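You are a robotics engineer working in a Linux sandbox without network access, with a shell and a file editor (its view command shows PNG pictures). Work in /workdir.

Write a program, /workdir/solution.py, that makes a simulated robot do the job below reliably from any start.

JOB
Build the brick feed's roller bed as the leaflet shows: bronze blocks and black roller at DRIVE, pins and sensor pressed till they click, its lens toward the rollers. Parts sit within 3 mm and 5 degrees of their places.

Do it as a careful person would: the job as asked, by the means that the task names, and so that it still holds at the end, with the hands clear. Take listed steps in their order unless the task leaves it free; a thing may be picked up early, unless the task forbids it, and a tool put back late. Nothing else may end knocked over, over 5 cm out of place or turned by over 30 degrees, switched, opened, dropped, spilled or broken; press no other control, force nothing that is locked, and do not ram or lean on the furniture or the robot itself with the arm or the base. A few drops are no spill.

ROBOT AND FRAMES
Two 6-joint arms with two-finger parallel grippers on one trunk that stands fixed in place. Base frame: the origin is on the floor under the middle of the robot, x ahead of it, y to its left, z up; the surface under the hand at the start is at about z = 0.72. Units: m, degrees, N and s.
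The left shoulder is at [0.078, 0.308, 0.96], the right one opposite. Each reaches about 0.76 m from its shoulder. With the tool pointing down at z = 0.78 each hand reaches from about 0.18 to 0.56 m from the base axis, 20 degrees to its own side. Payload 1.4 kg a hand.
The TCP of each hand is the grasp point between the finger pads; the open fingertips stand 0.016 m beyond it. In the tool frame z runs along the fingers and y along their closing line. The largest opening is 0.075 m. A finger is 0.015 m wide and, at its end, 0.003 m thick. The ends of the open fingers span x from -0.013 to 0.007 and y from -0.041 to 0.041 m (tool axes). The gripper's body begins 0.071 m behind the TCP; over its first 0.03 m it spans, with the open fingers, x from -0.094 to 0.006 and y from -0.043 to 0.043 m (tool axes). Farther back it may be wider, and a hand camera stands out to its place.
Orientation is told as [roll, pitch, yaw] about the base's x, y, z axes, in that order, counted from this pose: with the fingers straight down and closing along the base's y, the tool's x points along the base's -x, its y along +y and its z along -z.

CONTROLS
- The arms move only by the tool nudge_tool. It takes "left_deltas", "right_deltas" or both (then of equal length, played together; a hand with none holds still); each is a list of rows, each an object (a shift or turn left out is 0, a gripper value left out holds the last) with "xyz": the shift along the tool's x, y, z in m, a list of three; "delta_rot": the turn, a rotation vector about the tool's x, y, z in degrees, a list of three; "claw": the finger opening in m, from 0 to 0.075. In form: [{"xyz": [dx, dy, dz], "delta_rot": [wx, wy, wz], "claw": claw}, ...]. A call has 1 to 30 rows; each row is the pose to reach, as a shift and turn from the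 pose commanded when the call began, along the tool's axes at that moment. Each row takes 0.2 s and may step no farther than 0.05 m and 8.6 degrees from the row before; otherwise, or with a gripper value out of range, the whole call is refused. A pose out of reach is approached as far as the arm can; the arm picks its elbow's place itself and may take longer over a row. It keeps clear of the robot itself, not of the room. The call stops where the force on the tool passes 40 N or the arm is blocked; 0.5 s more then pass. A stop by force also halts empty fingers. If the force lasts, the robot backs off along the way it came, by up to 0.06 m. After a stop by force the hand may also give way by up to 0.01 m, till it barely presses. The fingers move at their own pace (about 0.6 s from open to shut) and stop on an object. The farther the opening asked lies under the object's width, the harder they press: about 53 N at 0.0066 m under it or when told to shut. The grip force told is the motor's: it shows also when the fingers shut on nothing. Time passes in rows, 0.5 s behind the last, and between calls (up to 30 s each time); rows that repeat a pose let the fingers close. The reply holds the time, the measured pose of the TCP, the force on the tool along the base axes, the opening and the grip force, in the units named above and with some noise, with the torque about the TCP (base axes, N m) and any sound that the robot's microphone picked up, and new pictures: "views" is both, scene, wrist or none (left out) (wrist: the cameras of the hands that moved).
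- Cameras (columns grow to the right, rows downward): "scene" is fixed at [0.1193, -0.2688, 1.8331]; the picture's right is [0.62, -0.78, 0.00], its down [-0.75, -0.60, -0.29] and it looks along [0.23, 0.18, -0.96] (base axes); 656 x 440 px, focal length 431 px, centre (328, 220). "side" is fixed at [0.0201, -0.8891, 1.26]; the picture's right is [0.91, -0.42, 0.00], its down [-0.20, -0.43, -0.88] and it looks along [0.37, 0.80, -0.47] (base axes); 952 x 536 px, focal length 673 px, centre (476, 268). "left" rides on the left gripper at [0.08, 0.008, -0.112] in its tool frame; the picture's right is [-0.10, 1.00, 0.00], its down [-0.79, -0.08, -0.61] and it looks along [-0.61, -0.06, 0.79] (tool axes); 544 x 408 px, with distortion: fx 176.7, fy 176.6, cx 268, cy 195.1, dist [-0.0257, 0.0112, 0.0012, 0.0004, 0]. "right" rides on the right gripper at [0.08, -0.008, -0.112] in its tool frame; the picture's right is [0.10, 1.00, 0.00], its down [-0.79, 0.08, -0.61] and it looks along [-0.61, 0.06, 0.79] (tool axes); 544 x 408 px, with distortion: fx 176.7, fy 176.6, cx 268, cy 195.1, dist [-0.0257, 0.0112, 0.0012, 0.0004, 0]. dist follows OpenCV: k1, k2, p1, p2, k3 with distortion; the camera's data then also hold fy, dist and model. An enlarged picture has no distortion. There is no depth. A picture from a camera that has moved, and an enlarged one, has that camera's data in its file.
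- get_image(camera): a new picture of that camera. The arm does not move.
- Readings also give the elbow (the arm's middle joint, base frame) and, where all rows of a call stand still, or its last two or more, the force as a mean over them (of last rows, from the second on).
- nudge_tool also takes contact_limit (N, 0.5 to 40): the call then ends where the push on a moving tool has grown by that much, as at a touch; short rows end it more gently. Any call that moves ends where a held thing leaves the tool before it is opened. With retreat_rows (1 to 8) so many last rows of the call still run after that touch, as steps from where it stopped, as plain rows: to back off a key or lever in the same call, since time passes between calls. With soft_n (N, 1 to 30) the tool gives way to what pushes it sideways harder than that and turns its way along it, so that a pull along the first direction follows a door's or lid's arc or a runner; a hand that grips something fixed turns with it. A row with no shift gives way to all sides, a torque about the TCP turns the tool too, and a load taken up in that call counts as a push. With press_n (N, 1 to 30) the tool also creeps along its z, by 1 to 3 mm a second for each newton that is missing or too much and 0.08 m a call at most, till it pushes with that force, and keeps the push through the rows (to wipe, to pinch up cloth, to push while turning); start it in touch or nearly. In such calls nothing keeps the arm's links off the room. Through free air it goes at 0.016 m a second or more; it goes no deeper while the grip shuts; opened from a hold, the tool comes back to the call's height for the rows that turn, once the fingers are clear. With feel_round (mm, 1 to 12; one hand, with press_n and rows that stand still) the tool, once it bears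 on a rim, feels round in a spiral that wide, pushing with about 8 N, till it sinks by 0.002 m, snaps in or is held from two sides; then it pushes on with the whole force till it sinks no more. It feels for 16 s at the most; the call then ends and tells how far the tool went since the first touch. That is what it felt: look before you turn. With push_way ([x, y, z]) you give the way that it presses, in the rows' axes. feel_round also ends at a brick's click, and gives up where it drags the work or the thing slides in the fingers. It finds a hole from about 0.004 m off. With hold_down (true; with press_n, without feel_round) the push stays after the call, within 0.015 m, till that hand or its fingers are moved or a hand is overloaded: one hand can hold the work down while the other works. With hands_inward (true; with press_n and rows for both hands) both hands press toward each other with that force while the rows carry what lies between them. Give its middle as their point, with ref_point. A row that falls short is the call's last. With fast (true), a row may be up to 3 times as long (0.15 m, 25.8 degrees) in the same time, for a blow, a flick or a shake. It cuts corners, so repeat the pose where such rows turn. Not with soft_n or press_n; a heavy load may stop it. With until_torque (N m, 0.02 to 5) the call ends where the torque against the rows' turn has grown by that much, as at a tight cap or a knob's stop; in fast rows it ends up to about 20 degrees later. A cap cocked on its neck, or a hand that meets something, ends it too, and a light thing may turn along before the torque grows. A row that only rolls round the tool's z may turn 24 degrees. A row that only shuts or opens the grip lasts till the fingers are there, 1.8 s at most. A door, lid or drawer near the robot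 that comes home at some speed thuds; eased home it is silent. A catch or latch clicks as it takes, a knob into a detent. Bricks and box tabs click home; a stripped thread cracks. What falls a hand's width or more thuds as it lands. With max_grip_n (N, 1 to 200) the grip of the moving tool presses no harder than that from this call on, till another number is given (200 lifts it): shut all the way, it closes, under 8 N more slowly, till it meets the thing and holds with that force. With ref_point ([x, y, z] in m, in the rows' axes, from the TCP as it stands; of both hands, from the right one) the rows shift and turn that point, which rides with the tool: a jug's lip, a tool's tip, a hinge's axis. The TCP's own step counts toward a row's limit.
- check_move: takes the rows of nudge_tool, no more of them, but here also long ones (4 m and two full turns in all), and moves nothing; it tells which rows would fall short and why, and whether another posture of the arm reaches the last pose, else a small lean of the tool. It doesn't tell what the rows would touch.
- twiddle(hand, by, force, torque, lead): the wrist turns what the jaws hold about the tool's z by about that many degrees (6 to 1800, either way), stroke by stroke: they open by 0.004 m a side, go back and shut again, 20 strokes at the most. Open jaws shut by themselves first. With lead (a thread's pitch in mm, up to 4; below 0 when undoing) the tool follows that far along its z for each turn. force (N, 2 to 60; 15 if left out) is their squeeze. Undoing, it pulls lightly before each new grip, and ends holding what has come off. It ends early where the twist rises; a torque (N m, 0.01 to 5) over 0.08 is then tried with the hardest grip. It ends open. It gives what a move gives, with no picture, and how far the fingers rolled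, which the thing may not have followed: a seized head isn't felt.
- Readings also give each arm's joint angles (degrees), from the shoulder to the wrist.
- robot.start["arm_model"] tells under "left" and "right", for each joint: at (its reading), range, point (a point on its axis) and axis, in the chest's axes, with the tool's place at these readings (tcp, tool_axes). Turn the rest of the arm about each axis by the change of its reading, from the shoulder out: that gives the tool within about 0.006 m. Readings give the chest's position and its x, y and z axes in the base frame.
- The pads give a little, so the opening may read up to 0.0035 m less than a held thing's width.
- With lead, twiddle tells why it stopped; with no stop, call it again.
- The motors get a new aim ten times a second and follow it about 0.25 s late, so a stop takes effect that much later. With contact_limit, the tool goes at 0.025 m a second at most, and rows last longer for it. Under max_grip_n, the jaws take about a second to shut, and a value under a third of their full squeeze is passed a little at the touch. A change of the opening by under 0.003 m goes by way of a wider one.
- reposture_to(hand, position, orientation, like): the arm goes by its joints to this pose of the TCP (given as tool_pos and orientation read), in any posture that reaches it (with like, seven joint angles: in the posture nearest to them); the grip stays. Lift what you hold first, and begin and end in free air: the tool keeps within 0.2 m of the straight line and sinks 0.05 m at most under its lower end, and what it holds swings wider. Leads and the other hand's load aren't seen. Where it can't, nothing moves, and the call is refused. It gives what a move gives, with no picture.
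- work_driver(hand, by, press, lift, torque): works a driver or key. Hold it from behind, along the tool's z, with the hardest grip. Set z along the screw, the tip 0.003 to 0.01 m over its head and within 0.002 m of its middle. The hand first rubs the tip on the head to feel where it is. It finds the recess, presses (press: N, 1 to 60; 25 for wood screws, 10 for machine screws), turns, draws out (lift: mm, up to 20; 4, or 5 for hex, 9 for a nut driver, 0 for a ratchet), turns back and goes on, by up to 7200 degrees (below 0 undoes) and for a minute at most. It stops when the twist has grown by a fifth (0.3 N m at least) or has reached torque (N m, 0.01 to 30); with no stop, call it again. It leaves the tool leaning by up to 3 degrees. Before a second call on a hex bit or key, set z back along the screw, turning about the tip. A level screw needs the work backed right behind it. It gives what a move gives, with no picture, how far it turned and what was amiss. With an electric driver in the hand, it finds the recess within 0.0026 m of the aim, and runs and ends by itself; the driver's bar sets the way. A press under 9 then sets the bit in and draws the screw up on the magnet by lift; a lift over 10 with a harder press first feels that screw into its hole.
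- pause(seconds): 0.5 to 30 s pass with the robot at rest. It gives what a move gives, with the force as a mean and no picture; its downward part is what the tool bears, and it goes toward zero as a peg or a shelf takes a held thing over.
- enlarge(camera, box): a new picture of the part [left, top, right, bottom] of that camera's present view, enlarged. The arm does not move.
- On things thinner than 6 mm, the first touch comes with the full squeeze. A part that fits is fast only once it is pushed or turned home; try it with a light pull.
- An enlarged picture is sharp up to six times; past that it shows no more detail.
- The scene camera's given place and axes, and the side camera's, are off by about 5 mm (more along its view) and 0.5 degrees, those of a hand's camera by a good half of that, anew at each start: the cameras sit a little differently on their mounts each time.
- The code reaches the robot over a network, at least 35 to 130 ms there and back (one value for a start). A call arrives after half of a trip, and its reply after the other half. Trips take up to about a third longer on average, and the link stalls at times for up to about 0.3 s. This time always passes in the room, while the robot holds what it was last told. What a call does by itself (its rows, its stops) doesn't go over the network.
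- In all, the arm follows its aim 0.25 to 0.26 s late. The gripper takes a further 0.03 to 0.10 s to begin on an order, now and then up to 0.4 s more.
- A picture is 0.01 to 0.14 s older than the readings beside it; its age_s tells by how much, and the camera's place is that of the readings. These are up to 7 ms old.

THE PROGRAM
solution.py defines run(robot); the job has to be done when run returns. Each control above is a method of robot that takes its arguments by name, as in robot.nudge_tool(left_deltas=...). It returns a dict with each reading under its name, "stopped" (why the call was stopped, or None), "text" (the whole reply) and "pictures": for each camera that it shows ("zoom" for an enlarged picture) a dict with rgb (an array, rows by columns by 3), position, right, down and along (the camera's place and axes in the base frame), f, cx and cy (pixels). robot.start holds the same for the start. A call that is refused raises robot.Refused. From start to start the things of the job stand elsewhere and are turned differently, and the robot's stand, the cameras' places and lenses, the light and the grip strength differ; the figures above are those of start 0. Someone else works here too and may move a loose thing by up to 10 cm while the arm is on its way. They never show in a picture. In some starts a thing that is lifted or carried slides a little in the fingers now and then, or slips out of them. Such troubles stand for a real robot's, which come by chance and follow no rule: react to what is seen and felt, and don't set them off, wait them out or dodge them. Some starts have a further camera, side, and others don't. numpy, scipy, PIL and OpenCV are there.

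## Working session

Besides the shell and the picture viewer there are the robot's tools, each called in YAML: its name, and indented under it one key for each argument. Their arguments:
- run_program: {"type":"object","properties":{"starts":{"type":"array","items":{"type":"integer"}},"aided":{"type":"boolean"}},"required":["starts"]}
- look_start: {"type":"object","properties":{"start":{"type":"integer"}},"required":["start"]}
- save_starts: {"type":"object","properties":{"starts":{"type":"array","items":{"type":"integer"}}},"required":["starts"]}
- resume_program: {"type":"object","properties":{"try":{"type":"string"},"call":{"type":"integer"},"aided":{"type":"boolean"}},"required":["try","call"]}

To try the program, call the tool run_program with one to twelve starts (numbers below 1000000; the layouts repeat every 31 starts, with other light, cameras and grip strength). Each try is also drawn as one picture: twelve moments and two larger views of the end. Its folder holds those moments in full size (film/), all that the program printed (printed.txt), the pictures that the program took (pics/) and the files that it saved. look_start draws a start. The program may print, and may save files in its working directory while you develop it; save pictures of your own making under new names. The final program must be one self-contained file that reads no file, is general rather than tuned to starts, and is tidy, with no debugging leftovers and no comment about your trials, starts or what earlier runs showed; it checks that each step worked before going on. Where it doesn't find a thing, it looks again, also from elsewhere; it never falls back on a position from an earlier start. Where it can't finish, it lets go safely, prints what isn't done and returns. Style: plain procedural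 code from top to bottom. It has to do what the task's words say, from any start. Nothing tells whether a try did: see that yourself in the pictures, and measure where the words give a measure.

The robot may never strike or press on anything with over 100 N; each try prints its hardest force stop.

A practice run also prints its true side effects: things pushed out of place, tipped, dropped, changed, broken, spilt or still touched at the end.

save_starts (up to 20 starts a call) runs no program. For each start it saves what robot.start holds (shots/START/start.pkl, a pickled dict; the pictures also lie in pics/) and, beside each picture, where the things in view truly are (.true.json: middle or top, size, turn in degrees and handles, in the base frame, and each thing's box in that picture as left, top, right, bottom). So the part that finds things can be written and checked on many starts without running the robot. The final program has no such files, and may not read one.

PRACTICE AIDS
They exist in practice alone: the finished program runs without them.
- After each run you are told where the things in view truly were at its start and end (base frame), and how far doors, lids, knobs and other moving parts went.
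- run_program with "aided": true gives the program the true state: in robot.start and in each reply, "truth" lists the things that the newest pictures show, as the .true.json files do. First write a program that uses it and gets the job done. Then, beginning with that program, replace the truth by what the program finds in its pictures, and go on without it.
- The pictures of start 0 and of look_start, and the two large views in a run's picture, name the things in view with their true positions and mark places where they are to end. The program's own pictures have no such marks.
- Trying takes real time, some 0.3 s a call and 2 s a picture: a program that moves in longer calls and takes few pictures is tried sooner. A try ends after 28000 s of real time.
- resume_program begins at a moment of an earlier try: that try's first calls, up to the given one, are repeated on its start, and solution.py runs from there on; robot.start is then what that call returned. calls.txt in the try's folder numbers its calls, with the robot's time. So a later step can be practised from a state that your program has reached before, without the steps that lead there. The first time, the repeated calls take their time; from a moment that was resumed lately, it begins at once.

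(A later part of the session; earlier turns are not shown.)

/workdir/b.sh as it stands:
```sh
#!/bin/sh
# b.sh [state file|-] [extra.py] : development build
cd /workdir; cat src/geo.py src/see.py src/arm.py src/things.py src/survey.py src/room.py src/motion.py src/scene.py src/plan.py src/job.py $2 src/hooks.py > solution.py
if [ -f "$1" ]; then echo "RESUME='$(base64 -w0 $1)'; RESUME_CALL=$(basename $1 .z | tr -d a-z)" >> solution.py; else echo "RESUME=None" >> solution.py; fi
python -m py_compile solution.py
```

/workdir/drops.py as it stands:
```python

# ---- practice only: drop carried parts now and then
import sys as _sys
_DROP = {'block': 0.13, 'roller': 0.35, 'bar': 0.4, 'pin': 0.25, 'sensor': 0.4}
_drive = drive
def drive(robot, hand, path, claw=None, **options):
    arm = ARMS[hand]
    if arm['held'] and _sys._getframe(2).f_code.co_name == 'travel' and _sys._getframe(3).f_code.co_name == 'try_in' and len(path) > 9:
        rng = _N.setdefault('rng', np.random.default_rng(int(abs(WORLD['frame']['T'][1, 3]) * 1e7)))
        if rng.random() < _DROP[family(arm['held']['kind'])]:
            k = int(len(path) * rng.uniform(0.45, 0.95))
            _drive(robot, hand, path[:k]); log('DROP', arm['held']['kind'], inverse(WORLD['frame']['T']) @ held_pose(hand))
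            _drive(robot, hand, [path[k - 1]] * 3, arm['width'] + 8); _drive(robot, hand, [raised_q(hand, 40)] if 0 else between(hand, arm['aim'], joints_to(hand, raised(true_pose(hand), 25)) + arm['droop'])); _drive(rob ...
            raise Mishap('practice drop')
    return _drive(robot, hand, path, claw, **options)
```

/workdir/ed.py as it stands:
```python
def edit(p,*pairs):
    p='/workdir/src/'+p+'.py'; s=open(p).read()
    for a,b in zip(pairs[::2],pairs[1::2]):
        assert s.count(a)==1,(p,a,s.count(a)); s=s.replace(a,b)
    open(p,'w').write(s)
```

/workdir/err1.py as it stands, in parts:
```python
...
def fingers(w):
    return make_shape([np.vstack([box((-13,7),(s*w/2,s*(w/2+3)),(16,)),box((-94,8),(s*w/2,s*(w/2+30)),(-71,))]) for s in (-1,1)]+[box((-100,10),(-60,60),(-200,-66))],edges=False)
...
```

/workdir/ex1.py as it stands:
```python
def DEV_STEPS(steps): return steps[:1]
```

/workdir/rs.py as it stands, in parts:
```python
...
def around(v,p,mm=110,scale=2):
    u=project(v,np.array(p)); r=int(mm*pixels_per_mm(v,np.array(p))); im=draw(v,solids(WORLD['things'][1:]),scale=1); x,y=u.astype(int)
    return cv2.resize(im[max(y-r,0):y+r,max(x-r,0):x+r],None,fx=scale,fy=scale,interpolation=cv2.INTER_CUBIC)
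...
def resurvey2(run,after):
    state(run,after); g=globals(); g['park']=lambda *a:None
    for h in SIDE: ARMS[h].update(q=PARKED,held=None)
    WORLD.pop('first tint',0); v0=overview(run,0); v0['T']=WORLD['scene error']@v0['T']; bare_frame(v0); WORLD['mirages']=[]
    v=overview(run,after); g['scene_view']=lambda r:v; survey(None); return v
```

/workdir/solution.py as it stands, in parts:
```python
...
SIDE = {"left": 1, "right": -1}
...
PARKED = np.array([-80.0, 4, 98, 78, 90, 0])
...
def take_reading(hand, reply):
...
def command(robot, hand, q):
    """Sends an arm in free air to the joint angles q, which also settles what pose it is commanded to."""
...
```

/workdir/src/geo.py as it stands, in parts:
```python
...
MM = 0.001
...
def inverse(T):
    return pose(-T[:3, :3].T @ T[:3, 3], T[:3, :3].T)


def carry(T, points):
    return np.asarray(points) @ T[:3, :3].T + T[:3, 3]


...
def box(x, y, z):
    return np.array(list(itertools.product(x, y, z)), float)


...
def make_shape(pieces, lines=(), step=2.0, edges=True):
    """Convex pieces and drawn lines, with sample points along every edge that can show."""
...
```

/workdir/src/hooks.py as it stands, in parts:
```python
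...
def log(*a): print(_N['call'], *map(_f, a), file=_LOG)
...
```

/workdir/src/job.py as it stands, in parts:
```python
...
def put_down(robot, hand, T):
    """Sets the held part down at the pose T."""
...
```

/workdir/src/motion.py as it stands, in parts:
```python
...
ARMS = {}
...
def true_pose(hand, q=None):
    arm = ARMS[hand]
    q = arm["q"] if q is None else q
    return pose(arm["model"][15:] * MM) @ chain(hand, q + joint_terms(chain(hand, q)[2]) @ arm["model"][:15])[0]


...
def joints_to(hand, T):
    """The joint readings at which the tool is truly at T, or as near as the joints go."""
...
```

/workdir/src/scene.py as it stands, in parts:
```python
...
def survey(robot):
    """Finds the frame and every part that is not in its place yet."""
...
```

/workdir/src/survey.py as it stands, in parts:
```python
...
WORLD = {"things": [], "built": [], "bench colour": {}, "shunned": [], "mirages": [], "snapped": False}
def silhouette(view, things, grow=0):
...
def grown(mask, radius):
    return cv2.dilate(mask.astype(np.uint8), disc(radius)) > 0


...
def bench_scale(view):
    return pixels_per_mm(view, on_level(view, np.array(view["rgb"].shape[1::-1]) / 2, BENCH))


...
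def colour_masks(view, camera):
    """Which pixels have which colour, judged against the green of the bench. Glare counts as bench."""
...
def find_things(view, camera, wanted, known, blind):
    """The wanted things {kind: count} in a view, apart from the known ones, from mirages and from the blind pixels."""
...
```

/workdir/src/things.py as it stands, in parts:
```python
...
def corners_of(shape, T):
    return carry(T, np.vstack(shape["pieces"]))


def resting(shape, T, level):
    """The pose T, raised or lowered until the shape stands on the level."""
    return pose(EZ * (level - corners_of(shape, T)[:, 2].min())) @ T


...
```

```bash
cd /workdir; export OMP_NUM_THREADS=1; cat > x.py <<'EOF'
from ed import edit
edit('see', '''share = float((total > 0.15).mean())''', '''share = float((total > 0.15).sum() / max(len(total), 45))''')
edit('things', '''PLATFORM = make_shape''', '''LABELS = make_shape([box((-36, -24), (70, 110), (6, 6.4)), box((-76.2, -75.8), (70, 110), (10, 23))], edges=False)
PLATFORM = make_shape''')
edit('scene', '''    found = [thing for thing in find_things(view, hand, {name: 1}, WORLD["things"] + WORLD["built"], fingers)''',
'''    labels = silhouette(view, [(LABELS, WORLD["frame"]["T"])], 5 * bench_scale(view)) & grown(colour_masks(view, hand)["yellow"], 2)
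    found = [thing for thing in find_things(view, hand, {name: 1}, WORLD["things"] + WORLD["built"], fingers | labels)''')
edit('job', '''    put_down(robot, hand, arm["taken_from"])
    survey(robot)''', '''    put_back(robot, hand)
    survey(robot)''',
'''def righted(thing, level):''', '''def put_back(robot, hand):
    """Lays the held part down where it was taken: as it lay if the arm reaches that, else tilted as it now sits in the fingers."""
    arm, shape = ARMS[hand], ARMS[hand]["held"]["shape"]
    tool = arm["taken_from"] @ inverse(arm["grip"])
    within_reach = np.linalg.norm(true_pose(hand, joints_to(hand, tool))[:3, 3] - tool[:3, 3]) < 2 * MM
    tilted = resting(shape, arm["taken_at"] @ arm["grip"], corners_of(shape, arm["taken_from"])[:, 2].min())
    put_down(robot, hand, arm["taken_from"] if within_reach else tilted)


def righted(thing, level):''')
EOF
python x.py; echo "def DEV_STEPS(steps): return steps[:2]" > ex1.py; ./b.sh - ex1.py; grep -E "BUILT" runs/018_start11/log.txt; ls runs/018_start11/state*; sed -n 1,3p src/hooks.py >/dev/null
```

```text
60 BUILT bronze block
86 BUILT bronze block
116 BUILT nylon block
141 BUILT nylon block
168 BUILT nylon block
195 BUILT nylon block
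255 BUILT nylon block
runs/018_start11/state116.z
runs/018_start11/state141.z
runs/018_start11/state168.z
runs/018_start11/state195.z
runs/018_start11/state214.z
runs/018_start11/state255.z
runs/018_start11/state316.z
runs/018_start11/state372.z
runs/018_start11/state418.z
runs/018_start11/state60.z
runs/018_start11/state86.z
```

```bash
cd /workdir; cat > ex1.py <<'EOF'

def DEV_STEPS(steps): return steps[:2]
_build = build
def build(robot):
    for hand in SIDE:
        take_reading(hand, robot.pause(seconds=0.5)); command(robot, hand, PARKED)
    WORLD.pop('wall', 0); survey(robot); _build(robot)
EOF
./b.sh runs/018_start11/state255.z ex1.py; sed -i 's/RESUME_CALL=255/RESUME_CALL=267/' solution.py
```

```text
(no output)
```

resume_program:
  try: "018_start11"
  call: 267

```text
start 11: the program ran to its end; ended at 1247 s after 140 calls; force stops 0; side effects: none; picture: runs/024_start11/film.png
truly, at the start (base frame, m): bronze bearing block middle [0.42, 0.235, 0.733], turned -150.0 degrees; bronze bearing block middle [0.359, 0.204, 0.733], turned 86.0 degrees; nylon bearing block middle [0.548, 0.262, 0.733], turned -74.0 degrees; nylon bearing block middle [0.485, 0.218, 0.733], turned -80.0 degrees; nylon bearing block middle [0.66, 0.256, 0.733], turned -11.0 degrees; nylon bearing block middle [0.599, 0.213, 0.733], turned -165.0 degrees; nylon bearing block middle [0.794, 0.211, 0.733], turned -140.0 degrees; nylon bearing block middle [0.659, 0.204, 0.733], turned -99.0 degrees; drive roller middle [0.461, -0.331, 0.74], turned -180.0 degrees; steel roller middle [0.528, -0.325, 0.74], turned 180.0 degrees; steel roller middle [0.593, -0.325, 0.74], turned -180.0 degrees; steel roller middle [0.66, -0.325, 0.74], turned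 -180.0 degrees; keeper bar middle [0.552, 0.155, 0.733], turned 4.0 degrees; keeper bar middle [0.56, 0.109, 0.733], turned 0.0 degrees; lock pin middle [0.325, 0.118, 0.728], turned 144.0 degrees; lock pin middle [0.343, 0.01, 0.728], turned 162.0 degrees
truly, at the end (base frame, m): bronze bearing block middle [0.64, 0.03, 0.763], turned -90.0 degrees; bronze bearing block middle [0.5, 0.03, 0.763], turned 90.0 degrees; nylon bearing block middle [0.5, -0.15, 0.763], turned -91.0 degrees; nylon bearing block middle [0.64, -0.03, 0.763], turned -90.0 degrees; nylon bearing block middle [0.5, -0.09, 0.763], turned -90.0 degrees; nylon bearing block middle [0.5, -0.03, 0.763], turned 90.0 degrees; nylon bearing block middle [0.64, -0.09, 0.763], turned 90.0 degrees; nylon bearing block middle [0.64, -0.15, 0.763], turned 90.0 degrees; drive roller middle [0.461, -0.331, 0.74], turned -180.0 degrees; steel roller middle [0.528, -0.325, 0.74], turned 180.0 degrees; steel roller middle [0.593, -0.325, 0.74], turned -180.0 degrees; steel roller middle [0.66, -0.325, 0.74], turned -180.0 degrees; keeper bar middle [0.551, 0.155, 0.733], turned 4.0 degrees; keeper bar middle [0.56, 0.109, 0.733], turned 0.0 degrees; lock pin middle [0.325, 0.118, 0.728], turned 144.0 degrees; lock pin middle [0.343, 0.01, 0.728], turned 162.0 degrees
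Not done: 1 x drive roller, 3 x steel roller, 2 x bar, 4 x pin, 1 x sensor
```

```bash
cd /workdir; grep -E "plan|RAKE|stroke|rake|set down|TAKE|MISHAP|BUILT|SHOVE" runs/024_start11/log.txt | cut -c1-150 | head -40
```

```text
287 plan nylon block 0 inf [831.  175.8 732.8]
287 plan nylon block 1 inf [831.  175.8 732.8]
287 plan nylon block 2 inf [831.  175.8 732.8]
287 RAKE 23.27
290 TAKE left 23.27 lean 50.08 cant 0.39 open 32.40 q [ 32.6  35.6 138.6 -41.9 118.1  21.5]
297 stroke 21.57
300 stroke 21.24
305 rake at [-14.4   3.7 -23.5] [ 0.3 -0.7 -0.6]
306 rake at [-13.7  -0.  -20.8] [ 2.5 -0.2 -1.2]
310 raked to [793.8 186.4 732.3   0.7  -0.4  64.1]
311 stroke 18.38
317 rake at [-13.9  -0.5 -19.1] [-2.7  0.7 -0.7]
318 rake at [-13.8   1.4 -17.5] [ 2.2 -0.4 -0.5]
322 raked to [758.2 183.  732.    0.7   0.1  82.6]
326 set down [-2.2  0.  -4.2  0.2  0.4 -0.3]
347 plan nylon block 0 8.62 [769.8 182.2 732.8]
347 plan nylon block 1 5.62 [769.8 182.2 732.8]
347 plan nylon block 2 5.31 [769.8 182.2 732.8]
350 TAKE left 8.44 lean 57.49 cant 0.11 open 42.00 q [ 9.7 86.4 31.3  0.9 92.2 -2.6]
369 set down [-0.5  0.8 -1.1  0.2  0.   0. ]
372 plan nylon block 0 0.48 [360.1  70.7 732.8]
377 TAKE right 0.51 lean 40.92 cant 0.34 open 46.40 q [ 45.2  46.2 101.2  -0.2  65.  -38.3]
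401 BUILT nylon block
```

```bash
cd /workdir; sed -i "s/^_DROP = .*/_DROP = {'block': 0.08, 'roller': 0.22, 'bar': 0.3, 'pin': 0.17, 'sensor': 0.35}/" drops.py; cp -r src old/src25; ./b.sh - drops.py
```

```text
(no output)
```

run_program:
  starts: [35,36,38,41,42,43,44,46,48,49]

```text
start 35: the program ran to its end; ended at 1549 s after 760 calls; force stops 0; side effects: none; picture: runs/025_start35/film.png
truly, at the start (base frame, m): bronze bearing block middle [0.304, 0.136, 0.733], turned -117.0 degrees; bronze bearing block middle [0.458, 0.159, 0.733], turned -111.0 degrees; nylon bearing block middle [0.398, 0.169, 0.733], turned -89.0 degrees; nylon bearing block middle [0.522, 0.2, 0.733], turned -79.0 degrees; nylon bearing block middle [0.621, 0.23, 0.733], turned -120.0 degrees; nylon bearing block middle [0.596, 0.178, 0.733], turned -87.0 degrees; nylon bearing block middle [0.704, 0.23, 0.733], turned -8.0 degrees; nylon bearing block middle [0.764, 0.142, 0.733], turned -107.0 degrees; drive roller middle [0.46, -0.381, 0.74], turned 180.0 degrees; steel roller middle [0.527, -0.375, 0.74], turned 180.0 degrees; steel roller middle [0.593, -0.375, 0.74], turned 180.0 degrees; steel roller middle [0.66, -0.375, 0.74], turned 180.0 degrees; keeper bar middle [0.536, 0.104, 0.733], turned 1.0 degrees; keeper bar middle [0.56, 0.059, 0.733], turned 0.0 degrees; lock pin middle [0.353, -0.065, 0.728], turned -22.0 degrees; lock pin middle [0.445, -0.087, 0.743], turned -169.0 degrees
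truly, at the end (base frame, m): bronze bearing block middle [0.5, -0.02, 0.763], turned -90.0 degrees; bronze bearing block middle [0.64, -0.02, 0.763], turned -90.0 degrees; nylon bearing block middle [0.5, -0.08, 0.763], turned -90.0 degrees; nylon bearing block middle [0.64, -0.2, 0.763], turned 90.0 degrees; nylon bearing block middle [0.64, -0.14, 0.763], turned 90.0 degrees; nylon bearing block middle [0.5, -0.2, 0.763], turned -90.0 degrees; nylon bearing block middle [0.5, -0.14, 0.763], turned -90.0 degrees; nylon bearing block middle [0.64, -0.08, 0.763], turned 90.0 degrees; drive roller middle [0.575, -0.02, 0.767], turned -90.0 degrees; steel roller middle [0.57, -0.2, 0.767], turned -90.0 degrees; steel roller middle [0.57, -0.14, 0.767], turned -90.0 degrees; steel roller middle [0.57, -0.08, 0.767], turned -90.0 degrees; keeper bar middle [0.64, -0.11, 0.781], turned 90.0 degrees; keeper bar middle [0.5, -0.111, 0.781], turned 90.0 degrees; lock pin middle [0.5, 0.012, 0.785], turned 60.0 degrees; lock pin middle [0.64, 0.012, 0.785], turned -165.0 degrees
Trying again: practice drop
The roller bed is built.

start 36: the program ran to its end; ended at 1583 s after 828 calls; force stops 0; side effects: none; picture: runs/025_start36/film.png
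truly, at the start (base frame, m): bronze bearing block middle [0.37, 0.114, 0.733], turned 22.0 degrees; bronze bearing block middle [0.363, 0.031, 0.733], turned -136.0 degrees; nylon bearing block middle [0.446, 0.146, 0.733], turned 26.0 degrees; nylon bearing block middle [0.497, 0.121, 0.733], turned 91.0 degrees; nylon bearing block middle [0.541, 0.154, 0.733], turned -93.0 degrees; nylon bearing block middle [0.601, 0.115, 0.733], turned -23.0 degrees; nylon bearing block middle [0.714, 0.228, 0.733], turned 130.0 degrees; nylon bearing block middle [0.553, 0.105, 0.733], turned -67.0 degrees; drive roller middle [0.46, -0.431, 0.74], turned 180.0 degrees; steel roller middle [0.527, -0.425, 0.74], turned 180.0 degrees; steel roller middle [0.593, -0.425, 0.74], turned 180.0 degrees; steel roller middle [0.66, -0.425, 0.74], turned 180.0 degrees; keeper bar middle [0.56, 0.055, 0.733], turned 0.0 degrees; keeper bar middle [0.541, 0.006, 0.733], turned -2.0 degrees; lock pin middle [0.352, -0.081, 0.728], turned -52.0 degrees; lock pin middle [0.342, -0.113, 0.728], turned 89.0 degrees
truly, at the end (base frame, m): bronze bearing block middle [0.64, -0.07, 0.763], turned -90.0 degrees; bronze bearing block middle [0.5, -0.07, 0.763], turned -90.0 degrees; nylon bearing block middle [0.5, -0.13, 0.763], turned 90.0 degrees; nylon bearing block middle [0.5, -0.19, 0.763], turned 90.0 degrees; nylon bearing block middle [0.5, -0.25, 0.763], turned -90.0 degrees; nylon bearing block middle [0.64, -0.25, 0.763], turned -90.0 degrees; nylon bearing block middle [0.64, -0.19, 0.763], turned 90.0 degrees; nylon bearing block middle [0.64, -0.13, 0.763], turned -90.0 degrees; drive roller middle [0.576, -0.07, 0.767], turned -90.0 degrees; steel roller middle [0.571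, -0.13, 0.767], turned -90.0 degrees; steel roller middle [0.571, -0.19, 0.767], turned -90.0 degrees; steel roller middle [0.569, -0.25, 0.767], turned -90.0 degrees; keeper bar middle [0.64, -0.161, 0.781], turned 90.0 degrees; keeper bar middle [0.499, -0.161, 0.781], turned 90.0 degrees; lock pin middle [0.5, -0.038, 0.785], turned 49.0 degrees; lock pin middle [0.64, -0.282, 0.785], turned -170.0 degrees
Trying again: practice drop
Trying again: practice drop
Trying again: practice drop
Trying again: practice drop
Trying again: practice drop
The roller bed is built.

start 38: the program ran to its end; ended at 1872 s after 936 calls; force stops 0; side effects: none; picture: runs/025_start38/film.png
truly, at the start (base frame, m): bronze bearing block middle [0.301, 0.058, 0.733], turned -106.0 degrees; bronze bearing block middle [0.245, 0.023, 0.733], turned 9.0 degrees; nylon bearing block middle [0.336, 0.007, 0.733], turned -71.0 degrees; nylon bearing block middle [0.353, 0.068, 0.733], turned -154.0 degrees; nylon bearing block middle [0.492, 0.125, 0.733], turned -83.0 degrees; nylon bearing block middle [0.427, 0.07, 0.733], turned 42.0 degrees; nylon bearing block middle [0.611, 0.159, 0.733], turned -173.0 degrees; nylon bearing block middle [0.599, 0.062, 0.733], turned 15.0 degrees; drive roller middle [0.41, -0.481, 0.74], turned 180.0 degrees; steel roller middle [0.477, -0.475, 0.74], turned 180.0 degrees; steel roller middle [0.543, -0.475, 0.74], turned 180.0 degrees; steel roller middle [0.61, -0.475, 0.74], turned 180.0 degrees; keeper bar middle [0.51, 0.005, 0.733], turned 0.0 degrees; keeper bar middle [0.51, -0.041, 0.733], turned 0.0 degrees; lock pin middle [0.32, -0.082, 0.728], turned 82.0 degrees; lock pin middle [0.238, -0.151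, 0.728], turned 75.0 degrees
truly, at the end (base frame, m): bronze bearing block middle [0.45, -0.12, 0.763], turned -90.0 degrees; bronze bearing block middle [0.59, -0.12, 0.763], turned -90.0 degrees; nylon bearing block middle [0.45, -0.24, 0.763], turned -90.0 degrees; nylon bearing block middle [0.59, -0.3, 0.763], turned 90.0 degrees; nylon bearing block middle [0.449, -0.3, 0.763], turned -90.0 degrees; nylon bearing block middle [0.59, -0.24, 0.763], turned 90.0 degrees; nylon bearing block middle [0.45, -0.18, 0.763], turned -90.0 degrees; nylon bearing block middle [0.59, -0.18, 0.763], turned 90.0 degrees; drive roller middle [0.525, -0.12, 0.767], turned -90.0 degrees; steel roller middle [0.52, -0.24, 0.767], turned -90.0 degrees; steel roller middle [0.52, -0.3, 0.767], turned -90.0 degrees; steel roller middle [0.52, -0.18, 0.767], turned -90.0 degrees; keeper bar middle [0.59, -0.21, 0.781], turned 90.0 degrees; keeper bar middle [0.45, -0.211, 0.781], turned 90.0 degrees; lock pin middle [0.45, -0.332, 0.786], turned 92.0 degrees; lock pin middle [0.59, -0.088, 0.785], turned 56.0 degrees
Trying again: practice drop
Trying again: practice drop
Trying again: practice drop
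Trying again: stopped in row 9 (right hand): the held thing left the tool; the commanded pose is now the measured one
Trying again: practice drop
Trying again: practice drop
Trying again: practice drop
The roller bed is built.

start 41: the program ran to its end; ended at 1974 s after 1034 calls; force stops 4, the hardest at 40 N; side effects: none; picture: runs/025_start41/film.png
truly, at the start (base frame, m): bronze bearing block middle [0.233, 0.185, 0.733], turned -33.0 degrees; bronze bearing block middle [0.224, 0.016, 0.733], turned -116.0 degrees; nylon bearing block middle [0.366, 0.229, 0.733], turned -124.0 degrees; nylon bearing block middle [0.462, 0.224, 0.733], turned 36.0 degrees; nylon bearing block middle [0.544, 0.272, 0.733], turned -105.0 degrees; nylon bearing block middle [0.528, 0.208, 0.733], turned -100.0 degrees; nylon bearing block middle [0.643, 0.26, 0.733], turned -115.0 degrees; nylon bearing block middle [0.574, 0.226, 0.733], turned 22.0 degrees; drive roller middle [0.41, -0.331, 0.74], turned 180.0 degrees; steel roller middle [0.477, -0.325, 0.74], turned 180.0 degrees; steel roller middle [0.543, -0.325, 0.74], turned 180.0 degrees; steel roller middle [0.61, -0.325, 0.74], turned 180.0 degrees; keeper bar middle [0.507, 0.157, 0.733], turned 0.0 degrees; keeper bar middle [0.496, 0.101, 0.733], turned -1.0 degrees; lock pin middle [0.339, 0.169, 0.728], turned 156.0 degrees; lock pin middle [0.332, -0.001, 0.728], turned -153.0 degrees
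truly, at the end (base frame, m): bronze bearing block middle [0.45, 0.029, 0.763], turned -90.0 degrees; bronze bearing block middle [0.59, 0.029, 0.763], turned -90.0 degrees; nylon bearing block middle [0.45, -0.03, 0.763], turned 90.0 degrees; nylon bearing block middle [0.45, -0.091, 0.763], turned -90.0 degrees; nylon bearing block middle [0.59, -0.15, 0.763], turned -90.0 degrees; nylon bearing block middle [0.59, -0.031, 0.763], turned -90.0 degrees; nylon bearing block middle [0.59, -0.091, 0.763], turned 90.0 degrees; nylon bearing block middle [0.45, -0.15, 0.763], turned -90.0 degrees; drive roller middle [0.525, 0.029, 0.767], turned -90.0 degrees; steel roller middle [0.521, -0.15, 0.767], turned 90.0 degrees; steel roller middle [0.519, -0.03, 0.767], turned 90.0 degrees; steel roller middle [0.52, -0.091, 0.767], turned 90.0 degrees; keeper bar middle [0.59, -0.06, 0.781], turned 90.0 degrees; keeper bar middle [0.45, -0.06, 0.781], turned -90.0 degrees; lock pin middle [0.59, 0.062, 0.785], turned 21.0 degrees; lock pin middle [0.45, 0.062, 0.785], turned -58.0 degrees
Trying again: practice drop
Trying again: stopped in row 18 (right hand): the force on the tool passed its limit at 40 N (the readings are from after the stop); the commanded pose is now the measured one
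Trying again: stopped in row 8 (right hand): the arm was blocked; the commanded pose is now the measured one
Trying again: a bar does not go in
Trying again: stopped in row 20 (right hand): the arm was blocked; the commanded pose is now the measured one
Trying again: stopped in row 8 (right hand): the force on the tool passed its limit at 40 N (the readings are from after the stop); the commanded pose is now the measured one
Trying again: stopped in row 8 (right hand): the force on the tool passed its limit at 40 N (the readings are from after the stop); the commanded pose is now the measured one
Trying again: practice drop
Trying again: practice drop
The roller bed is built.

start 42: the program ran to its end; ended at 2829 s after 1337 calls; force stops 0; side effects: none; picture: runs/025_start42/film.png
truly, at the start (base frame, m): bronze bearing block middle [0.42, 0.235, 0.733], turned -150.0 degrees; bronze bearing block middle [0.359, 0.203, 0.733], turned 85.0 degrees; nylon bearing block middle [0.548, 0.262, 0.733], turned -74.0 degrees; nylon bearing block middle [0.485, 0.218, 0.733], turned -80.0 degrees; nylon bearing block middle [0.66, 0.256, 0.733], turned -11.0 degrees; nylon bearing block middle [0.6, 0.213, 0.733], turned -165.0 degrees; nylon bearing block middle [0.794, 0.21, 0.733], turned -140.0 degrees; nylon bearing block middle [0.659, 0.204, 0.733], turned -99.0 degrees; drive roller middle [0.46, -0.331, 0.74], turned 180.0 degrees; steel roller middle [0.527, -0.325, 0.74], turned 180.0 degrees; steel roller middle [0.593, -0.325, 0.74], turned 180.0 degrees; steel roller middle [0.66, -0.325, 0.74], turned 180.0 degrees; keeper bar middle [0.552, 0.155, 0.733], turned 4.0 degrees; keeper bar middle [0.56, 0.109, 0.733], turned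 0.0 degrees; lock pin middle [0.326, 0.118, 0.728], turned 144.0 degrees; lock pin middle [0.343, 0.01, 0.728], turned 162.0 degrees
truly, at the end (base frame, m): bronze bearing block middle [0.5, 0.03, 0.763], turned 90.0 degrees; bronze bearing block middle [0.64, 0.03, 0.763], turned 90.0 degrees; nylon bearing block middle [0.5, -0.03, 0.763], turned -90.0 degrees; nylon bearing block middle [0.64, -0.03, 0.763], turned -90.0 degrees; nylon bearing block middle [0.5, -0.09, 0.763], turned -90.0 degrees; nylon bearing block middle [0.5, -0.15, 0.763], turned 90.0 degrees; nylon bearing block middle [0.64, -0.091, 0.763], turned -90.0 degrees; nylon bearing block middle [0.64, -0.15, 0.763], turned 90.0 degrees; drive roller middle [0.575, 0.03, 0.767], turned -90.0 degrees; steel roller middle [0.57, -0.03, 0.767], turned 90.0 degrees; steel roller middle [0.569, -0.15, 0.767], turned -90.0 degrees; steel roller middle [0.569, -0.09, 0.767], turned -90.0 degrees; keeper bar middle [0.5, -0.06, 0.781], turned -90.0 degrees; keeper bar middle [0.64, -0.061, 0.781], turned 90.0 degrees; lock pin middle [0.64, 0.062, 0.785], turned 30.0 degrees; lock pin middle [0.5, 0.062, 0.785], turned -166.0 degrees
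Trying again: stopped in row 10 (left hand): the held thing left the tool; the commanded pose is now the measured one
Trying again: practice drop
Trying again: the fingers missed a nylon block
Trying again: the fingers missed a nylon block
Trying again: the fingers missed a nylon block
Trying again: a nylon block can't be raked any further
Trying again: practice drop
Trying again: practice drop
Trying again: practice drop
Trying again: practice drop
Trying again: a bar does not go in
Trying again: practice drop
The roller bed is built.

start 43: the program ran to its end; ended at 2942 s after 1397 calls; force stops 0; side effects: none; picture: runs/025_start43/film.png
truly, at the start (base frame, m): bronze bearing block middle [0.478, 0.192, 0.733], turned -87.0 degrees; bronze bearing block middle [0.436, 0.22, 0.733], turned -123.0 degrees; nylon bearing block middle [0.374, 0.205, 0.733], turned -177.0 degrees; nylon bearing block middle [0.518, 0.225, 0.733], turned -104.0 degrees; nylon bearing block middle [0.617, 0.256, 0.733], turned 174.0 degrees; nylon bearing block middle [0.572, 0.198, 0.733], turned -88.0 degrees; nylon bearing block middle [0.715, 0.267, 0.733], turned -77.0 degrees; nylon bearing block middle [0.659, 0.202, 0.733], turned -94.0 degrees; drive roller middle [0.46, -0.331, 0.74], turned 180.0 degrees; steel roller middle [0.527, -0.325, 0.74], turned 180.0 degrees; steel roller middle [0.593, -0.325, 0.74], turned 180.0 degrees; steel roller middle [0.66, -0.325, 0.74], turned 180.0 degrees; keeper bar middle [0.559, 0.152, 0.733], turned -1.0 degrees; keeper bar middle [0.549, 0.103, 0.733], turned 1.0 degrees; lock pin middle [0.385, 0.137, 0.728], turned -177.0 degrees; lock pin middle [0.297, 0.012, 0.728], turned 148.0 degrees
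truly, at the end (base frame, m): bronze bearing block middle [0.5, 0.03, 0.763], turned -90.0 degrees; bronze bearing block middle [0.64, 0.03, 0.763], turned 90.0 degrees; nylon bearing block middle [0.5, -0.03, 0.763], turned 90.0 degrees; nylon bearing block middle [0.64, -0.03, 0.763], turned -90.0 degrees; nylon bearing block middle [0.5, -0.15, 0.763], turned 90.0 degrees; nylon bearing block middle [0.5, -0.09, 0.763], turned 90.0 degrees; nylon bearing block middle [0.64, -0.091, 0.763], turned 90.0 degrees; nylon bearing block middle [0.64, -0.15, 0.763], turned 90.0 degrees; drive roller middle [0.577, 0.03, 0.767], turned -90.0 degrees; steel roller middle [0.571, -0.03, 0.767], turned 90.0 degrees; steel roller middle [0.57, -0.15, 0.767], turned -90.0 degrees; steel roller middle [0.569, -0.091, 0.767], turned -90.0 degrees; keeper bar middle [0.65, -0.07, 0.782], turned -85.0 degrees; keeper bar middle [0.5, -0.06, 0.781], turned -90.0 degrees; lock pin middle [0.385, 0.137, 0.728], turned -177.0 degrees; lock pin middle [0.297, 0.012, 0.728], turned 148.0 degrees
Trying again: practice drop
Trying again: practice drop
Trying again: a bronze block can't be raked any further
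Trying again: a bronze block can't be raked any further
Trying again: a bronze block can't be raked any further
Trying again: practice drop
Trying again: practice drop
Trying again: a bar can't be reached
Trying again: a bar can't be reached
Trying again: a bar can't be reached
Trying again: a bar is missing
Trying again: a bar can't be reached
Trying again: a bar can't be reached
Trying again: a bar can't be reached
Trying again: a bar is missing
Trying again: a bar can't be reached
Trying again: a bar can't be reached
Trying again: a bar can't be reached
Not done: 1 x bar, 4 x pin, 1 x sensor

start 44: the program ran to its end; ended at 2918 s after 1305 calls; force stops 0; side effects: none; picture: runs/025_start44/film.png
truly, at the start (base frame, m): bronze bearing block middle [0.243, 0.051, 0.733], turned 77.0 degrees; bronze bearing block middle [0.293, 0.068, 0.733], turned -101.0 degrees; nylon bearing block middle [0.358, 0.174, 0.733], turned 57.0 degrees; nylon bearing block middle [0.49, 0.131, 0.733], turned -106.0 degrees; nylon bearing block middle [0.633, 0.151, 0.733], turned -105.0 degrees; nylon bearing block middle [0.579, 0.121, 0.733], turned -89.0 degrees; nylon bearing block middle [0.644, 0.246, 0.733], turned -136.0 degrees; nylon bearing block middle [0.686, 0.05, 0.733], turned -60.0 degrees; drive roller middle [0.41, -0.431, 0.74], turned 180.0 degrees; steel roller middle [0.477, -0.425, 0.74], turned 180.0 degrees; steel roller middle [0.543, -0.425, 0.74], turned 180.0 degrees; steel roller middle [0.61, -0.425, 0.74], turned 180.0 degrees; keeper bar middle [0.49, 0.053, 0.733], turned 5.0 degrees; keeper bar middle [0.517, 0.01, 0.733], turned 0.0 degrees; lock pin middle [0.319, 0.013, 0.728], turned 156.0 degrees; lock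 pin middle [0.314, -0.073, 0.728], turned -47.0 degrees
truly, at the end (base frame, m): bronze bearing block middle [0.59, -0.07, 0.763], turned -90.0 degrees; bronze bearing block middle [0.45, -0.07, 0.763], turned -90.0 degrees; nylon bearing block middle [0.59, -0.19, 0.763], turned 90.0 degrees; nylon bearing block middle [0.45, -0.131, 0.763], turned -90.0 degrees; nylon bearing block middle [0.59, -0.25, 0.763], turned -90.0 degrees; nylon bearing block middle [0.45, -0.251, 0.763], turned -90.0 degrees; nylon bearing block middle [0.45, -0.19, 0.763], turned 90.0 degrees; nylon bearing block middle [0.59, -0.13, 0.763], turned -90.0 degrees; drive roller middle [0.525, -0.07, 0.767], turned -90.0 degrees; steel roller middle [0.519, -0.19, 0.767], turned -90.0 degrees; steel roller middle [0.52, -0.25, 0.767], turned 90.0 degrees; steel roller middle [0.519, -0.13, 0.767], turned -90.0 degrees; keeper bar middle [0.59, -0.16, 0.781], turned 90.0 degrees; keeper bar middle [0.45, -0.161, 0.781], turned 90.0 degrees; lock pin middle [0.59, -0.038, 0.786], turned 41.0 degrees; lock pin middle [0.541, -0.11, 0.734], turned -20.0 degrees
Trying again: practice drop
Trying again: a bronze block is not in its place
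Trying again: practice drop
Trying again: practice drop
Trying again: practice drop
Trying again: a pin can't be reached
Trying again: a pin can't be reached
Trying again: a pin can't be reached
Trying again: a pin can't be reached
Trying again: a pin can't be reached
Trying again: a pin can't be reached
Trying again: a pin can't be reached
Trying again: a pin can't be reached
Trying again: a pin can't be reached
Trying again: a pin can't be reached
Trying again: a pin can't be reached
Trying again: a pin can't be reached
Not done: 1 x pin, 1 x sensor

start 46: the program ran to its end; ended at 2389 s after 832 calls; force stops 0; side effects: none; picture: runs/025_start46/film.png
truly, at the start (base frame, m): bronze bearing block middle [0.225, 0.147, 0.733], turned 141.0 degrees; bronze bearing block middle [0.354, 0.223, 0.733], turned 12.0 degrees; nylon bearing block middle [0.573, 0.214, 0.733], turned -103.0 degrees; nylon bearing block middle [0.44, 0.206, 0.733], turned -78.0 degrees; nylon bearing block middle [0.65, 0.33, 0.733], turned -94.0 degrees; nylon bearing block middle [0.529, 0.199, 0.733], turned -84.0 degrees; nylon bearing block middle [0.588, 0.271, 0.733], turned -94.0 degrees; nylon bearing block middle [0.654, 0.235, 0.733], turned -109.0 degrees; drive roller middle [0.411, -0.331, 0.74], turned -180.0 degrees; steel roller middle [0.478, -0.325, 0.74], turned 180.0 degrees; steel roller middle [0.543, -0.325, 0.74], turned -180.0 degrees; steel roller middle [0.61, -0.325, 0.74], turned -180.0 degrees; keeper bar middle [0.516, 0.154, 0.733], turned -2.0 degrees; keeper bar middle [0.51, 0.109, 0.733], turned 0.0 degrees; lock pin middle [0.233, -0.001, 0.728], turned 57.0 degrees; lock pin middle [0.428, 0.057, 0.728], turned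 -149.0 degrees
truly, at the end (base frame, m): bronze bearing block middle [0.59, 0.03, 0.763], turned -91.0 degrees; bronze bearing block middle [0.45, 0.03, 0.763], turned -90.0 degrees; nylon bearing block middle [0.622, 0.024, 0.733], turned -90.0 degrees; nylon bearing block middle [0.45, -0.09, 0.763], turned -90.0 degrees; nylon bearing block middle [0.655, 0.127, 0.736], turned -154.0 degrees; nylon bearing block middle [0.45, -0.03, 0.763], turned -90.0 degrees; nylon bearing block middle [0.59, -0.03, 0.763], turned -90.0 degrees; nylon bearing block middle [0.45, -0.15, 0.763], turned -90.0 degrees; drive roller middle [0.411, -0.331, 0.74], turned -180.0 degrees; steel roller middle [0.478, -0.325, 0.74], turned 180.0 degrees; steel roller middle [0.543, -0.325, 0.74], turned -180.0 degrees; steel roller middle [0.61, -0.325, 0.74], turned -180.0 degrees; keeper bar middle [0.516, 0.157, 0.733], turned -1.0 degrees; keeper bar middle [0.51, 0.109, 0.733], turned 0.0 degrees; lock pin middle [0.233, -0.001, 0.728], turned 57.0 degrees; lock pin middle [0.428, 0.057, 0.728], turned -149.0 degrees
Trying again: practice drop
Trying again: practice drop
Trying again: a nylon block is not where it was
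Trying again: a nylon block can't be reached
Trying again: a nylon block is not where it was
Trying again: a nylon block can't be reached
Trying again: a nylon block can't be reached
Trying again: a nylon block can't be reached
Trying again: a nylon block can't be reached
Trying again: a nylon block can't be reached
Trying again: a nylon block is missing
Trying again: a nylon block is not where it was
Trying again: a nylon block can't be reached
Trying again: a nylon block is not where it was
Trying again: a nylon block can't be reached
Trying again: a nylon block can't be reached
Not done: 2 x nylon block, 1 x drive roller, 3 x steel roller, 2 x bar, 4 x pin, 1 x sensor

start 48: the program ran to its end; ended at 3767 s after 1467 calls; force stops 2, the hardest at 46 N; side effects: none; picture: runs/025_start48/film.png
truly, at the start (base frame, m): bronze bearing block middle [0.394, 0.222, 0.733], turned 0.0 degrees; bronze bearing block middle [0.303, 0.078, 0.733], turned 145.0 degrees; nylon bearing block middle [0.454, 0.143, 0.733], turned -20.0 degrees; nylon bearing block middle [0.595, 0.203, 0.733], turned -173.0 degrees; nylon bearing block middle [0.643, 0.239, 0.733], turned 96.0 degrees; nylon bearing block middle [0.53, 0.159, 0.733], turned 122.0 degrees; nylon bearing block middle [0.581, 0.273, 0.733], turned -155.0 degrees; nylon bearing block middle [0.692, 0.182, 0.733], turned -81.0 degrees; drive roller middle [0.41, -0.381, 0.74], turned 180.0 degrees; steel roller middle [0.477, -0.375, 0.74], turned 180.0 degrees; steel roller middle [0.543, -0.375, 0.74], turned 180.0 degrees; steel roller middle [0.61, -0.375, 0.74], turned 180.0 degrees; keeper bar middle [0.51, 0.105, 0.733], turned 0.0 degrees; keeper bar middle [0.521,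 0.062, 0.733], turned -1.0 degrees; lock pin middle [0.41, 0.006, 0.728], turned -169.0 degrees; lock pin middle [0.424, -0.081, 0.728], turned -142.0 degrees
truly, at the end (base frame, m): bronze bearing block middle [0.59, -0.02, 0.763], turned -90.0 degrees; bronze bearing block middle [0.45, -0.02, 0.763], turned -90.0 degrees; nylon bearing block middle [0.45, -0.141, 0.763], turned -90.0 degrees; nylon bearing block middle [0.45, -0.081, 0.763], turned 90.0 degrees; nylon bearing block middle [0.45, -0.2, 0.763], turned 90.0 degrees; nylon bearing block middle [0.59, -0.141, 0.763], turned 90.0 degrees; nylon bearing block middle [0.59, -0.081, 0.763], turned 90.0 degrees; nylon bearing block middle [0.59, -0.2, 0.763], turned 90.0 degrees; drive roller middle [0.526, -0.02, 0.767], turned -90.0 degrees; steel roller middle [0.519, -0.141, 0.767], turned -90.0 degrees; steel roller middle [0.519, -0.081, 0.767], turned 90.0 degrees; steel roller middle [0.52, -0.2, 0.767], turned 90.0 degrees; keeper bar middle [0.59, -0.11, 0.781], turned 90.0 degrees; keeper bar middle [0.45, -0.11, 0.781], turned -90.0 degrees; lock pin middle [0.45, 0.012, 0.786], turned -24.0 degrees; lock pin middle [0.45, -0.232, 0.785], turned -156.0 degrees
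Trying again: stopped in row 5 (right hand): the held thing left the tool; the commanded pose is now the measured one
Trying again: the fingers missed a bronze block
Trying again: practice drop
Trying again: practice drop
Trying again: practice drop
Trying again: stopped in row 4 (right hand): the force on the tool passed its limit at 46 N (the readings are from after the stop); the commanded pose is now the measured one
Trying again: stopped in row 4 (right hand): the force on the tool passed its limit at 44 N (the readings are from after the stop); the commanded pose is now the measured one
Trying again: practice drop
Trying again: practice drop
Trying again: practice drop
Trying again: practice drop
Trying again: a sensor can't be reached
Trying again: a sensor is not where it was
Trying again: a sensor can't be reached
Trying again: a sensor can't be reached
Trying again: a sensor can't be reached
Trying again: a sensor is not where it was
Trying again: a sensor is not where it was
Trying again: a sensor can't be reached
Trying again: a sensor is not where it was
Trying again: a sensor is not where it was
Not done: 1 x sensor

start 49: the program ran to its end; ended at 1680 s after 530 calls; force stops 0; side effects: none; picture: runs/025_start49/film.png
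truly, at the start (base frame, m): bronze bearing block middle [0.341, 0.284, 0.733], turned -133.0 degrees; bronze bearing block middle [0.277, 0.171, 0.733], turned -75.0 degrees; nylon bearing block middle [0.402, 0.277, 0.733], turned -92.0 degrees; nylon bearing block middle [0.459, 0.27, 0.733], turned -84.0 degrees; nylon bearing block middle [0.588, 0.285, 0.733], turned -18.0 degrees; nylon bearing block middle [0.516, 0.297, 0.733], turned -73.0 degrees; nylon bearing block middle [0.617, 0.345, 0.733], turned -161.0 degrees; nylon bearing block middle [0.677, 0.231, 0.733], turned -125.0 degrees; drive roller middle [0.41, -0.281, 0.74], turned 180.0 degrees; steel roller middle [0.477, -0.275, 0.74], turned 180.0 degrees; steel roller middle [0.543, -0.275, 0.74], turned 180.0 degrees; steel roller middle [0.61, -0.275, 0.74], turned 180.0 degrees; keeper bar middle [0.498, 0.204, 0.733], turned -1.0 degrees; keeper bar middle [0.515, 0.162, 0.733], turned 0.0 degrees; lock pin middle [0.298, 0.012, 0.728], turned -158.0 degrees; lock pin middle [0.344, 0.102, 0.728], turned 179.0 degrees
truly, at the end (base frame, m): bronze bearing block middle [0.535, 0.137, 0.74], turned -37.0 degrees; bronze bearing block middle [0.45, 0.08, 0.763], turned -90.0 degrees; nylon bearing block middle [0.402, 0.277, 0.733], turned -92.0 degrees; nylon bearing block middle [0.459, 0.27, 0.733], turned -84.0 degrees; nylon bearing block middle [0.588, 0.285, 0.733], turned -18.0 degrees; nylon bearing block middle [0.516, 0.297, 0.733], turned -73.0 degrees; nylon bearing block middle [0.617, 0.345, 0.733], turned -161.0 degrees; nylon bearing block middle [0.677, 0.231, 0.733], turned -125.0 degrees; drive roller middle [0.41, -0.281, 0.74], turned 180.0 degrees; steel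 roller middle [0.477, -0.275, 0.74], turned 180.0 degrees; steel roller middle [0.543, -0.275, 0.74], turned 180.0 degrees; steel roller middle [0.61, -0.275, 0.74], turned 180.0 degrees; keeper bar middle [0.498, 0.204, 0.733], turned -1.0 degrees; keeper bar middle [0.515, 0.162, 0.733], turned 0.0 degrees; lock pin middle [0.298, 0.012, 0.728], turned -158.0 degrees; lock pin middle [0.344, 0.102, 0.728], turned 179.0 degrees
Trying again: practice drop
Trying again: a bronze block is not where it was
Trying again: a bronze block is missing
Trying again: a bronze block is not where it was
Trying again: a bronze block is missing
Trying again: a bronze block can't be reached
Trying again: a bronze block is not where it was
Trying again: a bronze block is missing
Trying again: a bronze block is not where it was
Trying again: a bronze block is missing
Trying again: a bronze block is not where it was
Trying again: a bronze block is missing
Not done: 1 x bronze block, 6 x nylon block, 1 x drive roller, 3 x steel roller, 2 x bar, 4 x pin, 1 x sensor
```

```bash
cd /workdir; f(){ awk -v n=$2 '/DROP/{k++} k>=n{print}' runs/025_start$1/log.txt | grep -E "DROP|plan .* [02] |TAKE|MISHAP|BUILT|SHOVE|RAKE|set down|see (block|bar|sensor)" | head -$3 | cut -c1-135; }; echo == 43; f 43 4 14; echo == 46; f 46 1 4; f 46 2 22; echo == 48; f 48 7 16; echo == 49; f 49 1 24
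```

```text
== 43
883 DROP bar [ 66.   -1.5 103.8 -15.4 -15.1  88.9]
886 MISHAP practice drop
911 plan bar 0 9.85 [641.3 -78.3 808.8]
911 plan bar 2 9.85 [641.3 -78.3 808.8]
911 SHOVE right 16.74 lean 50.00 step [-30.3 -17.5   0. ] down 2 q [22.1 50.1 73.2  7.4 93.2  4.8]
914   see bar 0.82 [ 12.4   4.7 -32.6  -5.5   2.9  -0.8]
916   see bar 0.85 [-3.7  2.2 -3.8 -2.7 15.9  0.4]
945 plan bar 0 inf [656.2 -77.2 772.3]
945 plan bar 2 inf [656.2 -77.2 772.3]
945 MISHAP a bar can't be reached
990 plan bar 0 inf [866.4  91.8 738.6]
990 plan bar 2 inf [866.4  91.8 738.6]
990 MISHAP a bar can't be reached
1040 plan bar 0 inf [841.8 127.2 728.2]
== 46
188 DROP nylon block [124.6 201.  103.5  -0.3  -1.9  88.4]
191 MISHAP practice drop
215 plan nylon block 0 0.78 [565.6 211.6 732.7]
217   see block 0.94 [-1.2  0.7 -1.5 -0.8  0.3 -0.1]
227 DROP nylon block [ 95.9  49.2 105.9  -1.7  -2.6  86.8]
230 MISHAP practice drop
255 plan nylon block 0 1.46 [580.7 268.9 732.7]
258   see block 0.89 [-0.4  3.4 -3.2 -0.4  0.8 -0.1]
258 TAKE left 1.50 lean 49.86 cant 0.35 open 40.90 q [ -9.   73.9  46.3  59.1  40.  -90.6]
260   see block 0.89 [-1.3  0.5 -1.8  0.   0.2 -0.1]
266   see block 0.84 [ 0.7  0.   1.   1.9 -0.7  0. ]
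271   see block 0.88 [ 0.7 -1.3 -0.3 -0.9 -1.   0. ]
276   see block 0.82 [ 0.6  1.5 -0.8  4.4 -0.8  0.8]
276   see block 0.82 [-0.1  1.5 -0.8  4.4  0.1  0.8]
281   see block 0.81 [-0.3  0.2 -0.2 -2.2 -0.6 -0.1]
281   see block 0.85 [-0.7 -0.5 -0.8  0.  -0.1 -0.1]
288   see block 0.80 [ 0.9  0.1  0.6  0.9 -0.4  0.2]
288   see block 0.79 [ 0.8 -0.9  1.4 -0.  -0.3 -1.5]
293   see block 0.74 [-0.1 -2.  -3.1  0.3  1.  -1.3]
293   see block 0.91 [ -8.6  -1.6 -18.7  19.5   1.1   1.2]
306   see block 0.93 [ 0.   0.  -1.2 -0.1 -1.  -0.1]
306   see block 0.93 [ -0.5   4.5   5.6 -19.4  -1.1  -2.9]
306 BUILT nylon block
306 plan nylon block 0 inf [609.2 -10.9 732.7]
306 plan nylon block 2 inf [609.2 -10.9 732.7]
306 SHOVE right 21.38 lean 40.01 step [ 0. 35.  0.] down 2 q [21.7 69.4 54.  19.  75.2 26.7]
== 48
1081 DROP sensor [  51.8   24.7  115.4   -8.4   -6.6 -162.1]
1084 MISHAP practice drop
1104 plan sensor 0 inf [ 556.2 -111.1  739.6]
1104 plan sensor 2 inf [ 556.2 -111.1  739.6]
1104 MISHAP a sensor can't be reached
1125 plan sensor 0 inf [538.4  52.  732.4]
1127   see sensor 0.53 [ 0.1  8.2 -5.5 17.6 -0.7 -6.1]
1128 MISHAP a sensor is not where it was
1150 plan sensor 0 inf [244.4 310.6 729.5]
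1150 plan sensor 2 inf [244.4 310.6 729.5]
1150 MISHAP a sensor can't be reached
1173 plan sensor 0 inf [752.5  29.3 730.7]
1173 plan sensor 2 inf [752.5  29.3 730.7]
1173 MISHAP a sensor can't be reached
1203 plan sensor 0 inf [727.1 -49.  740.3]
1203 plan sensor 2 inf [727.1 -49.  740.3]
== 49
70 DROP bronze block [ 28.4 162.5  89.1   1.1  -2.5  80.1]
73 MISHAP practice drop
95 plan bronze block 0 1.53 [537.6 137.4 735.1]
98   see block 0.26 [-0.5 -0.7  0.6 -0.6 -0.2 -0. ]
99 MISHAP a bronze block is not where it was
161 MISHAP a bronze block is missing
184 plan bronze block 0 3.46 [537.6 137.4 735. ]
187   see block 0.58 [ 2.5  2.5  5.6 -0.5  0.2 -7. ]
188 plan bronze block 0 10.20 [537.  139.3 737.5]
190   see block 0.44 [ 2.1  8.7  4.5 -0.4 -2.5  1.6]
191 MISHAP a bronze block is not where it was
246 MISHAP a bronze block is missing
269 plan bronze block 0 3.46 [537.6 137.4 735.1]
271   see block 0.28 [-4.7 -2.2 -4.3 -0.4  0.3 11.9]
272 plan bronze block 0 inf [794.5 113.7 731.4]
272 plan bronze block 2 inf [794.5 113.7 731.4]
272 MISHAP a bronze block can't be reached
295 plan bronze block 0 3.53 [537.6 137.3 735. ]
298   see block 0.59 [ 2.2  2.2  4.4 -0.3  0.5 -6.9]
299 plan bronze block 0 10.20 [537.  138.9 736.4]
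299 plan bronze block 2 3.19 [537.  138.9 736.4]
301   see block 0.48 [-2.7 -4.  -2.3  0.8  1.9 -0.4]
302 plan bronze block 0 1.19 [534.7 135.9 732.7]
304   see block 0.22 [-0.7 -0.2  0.2 -1.   0.3 -0.3]
```

```bash
cd /workdir; export OMP_NUM_THREADS=1; cat > x.py <<'EOF'
exec(open('rs.py').read())
ims=[]
for s,p in ((43,(0.07,0,0.05)),(46,(0.1,0.12,0.02)),(48,(0.03,0,0.03)),(49,(0.0,0.14,0.02))):
    run='025_start%d'%s; c=max(int(l.split()[0]) for l in open(f'runs/{run}/log.txt') if ' DROP ' in l)
    v=resurvey2(run,c); F=WORLD['frame']['T']
    print(s,c,[(t['kind'],np.round(carry(inverse(F),t['T'][:3,3])*1000).tolist(),round(float(t['sure']),2)) for t in WORLD['things'][1:] if np.linalg.norm(t['T'][:3,3]-carry(F,p))<0.12])
    ims.append(cv2.resize(around(v,carry(F,p),130 if s in(43,48) else 85,1.5),(600,600)))
cv2.imwrite('x.png',np.vstack([np.hstack(ims[:2]),np.hstack(ims[2:])]))
EOF
python x.py
```

```text
43 883 [('bar', [69.0, -10.0, 89.0], 1.07)]
46 227 [('nylon block', [98.0, 51.0, 13.0], 1.03)]
48 1081 [('sensor', [34.0, -3.0, 20.0], 1.36)]
49 70 [('bar', [-5.0, 172.0, 12.0], 1.35), ('bar', [-22.0, 214.0, 12.0], 1.27), ('bronze block', [17.0, 147.0, 15.0], 0.96)]
```

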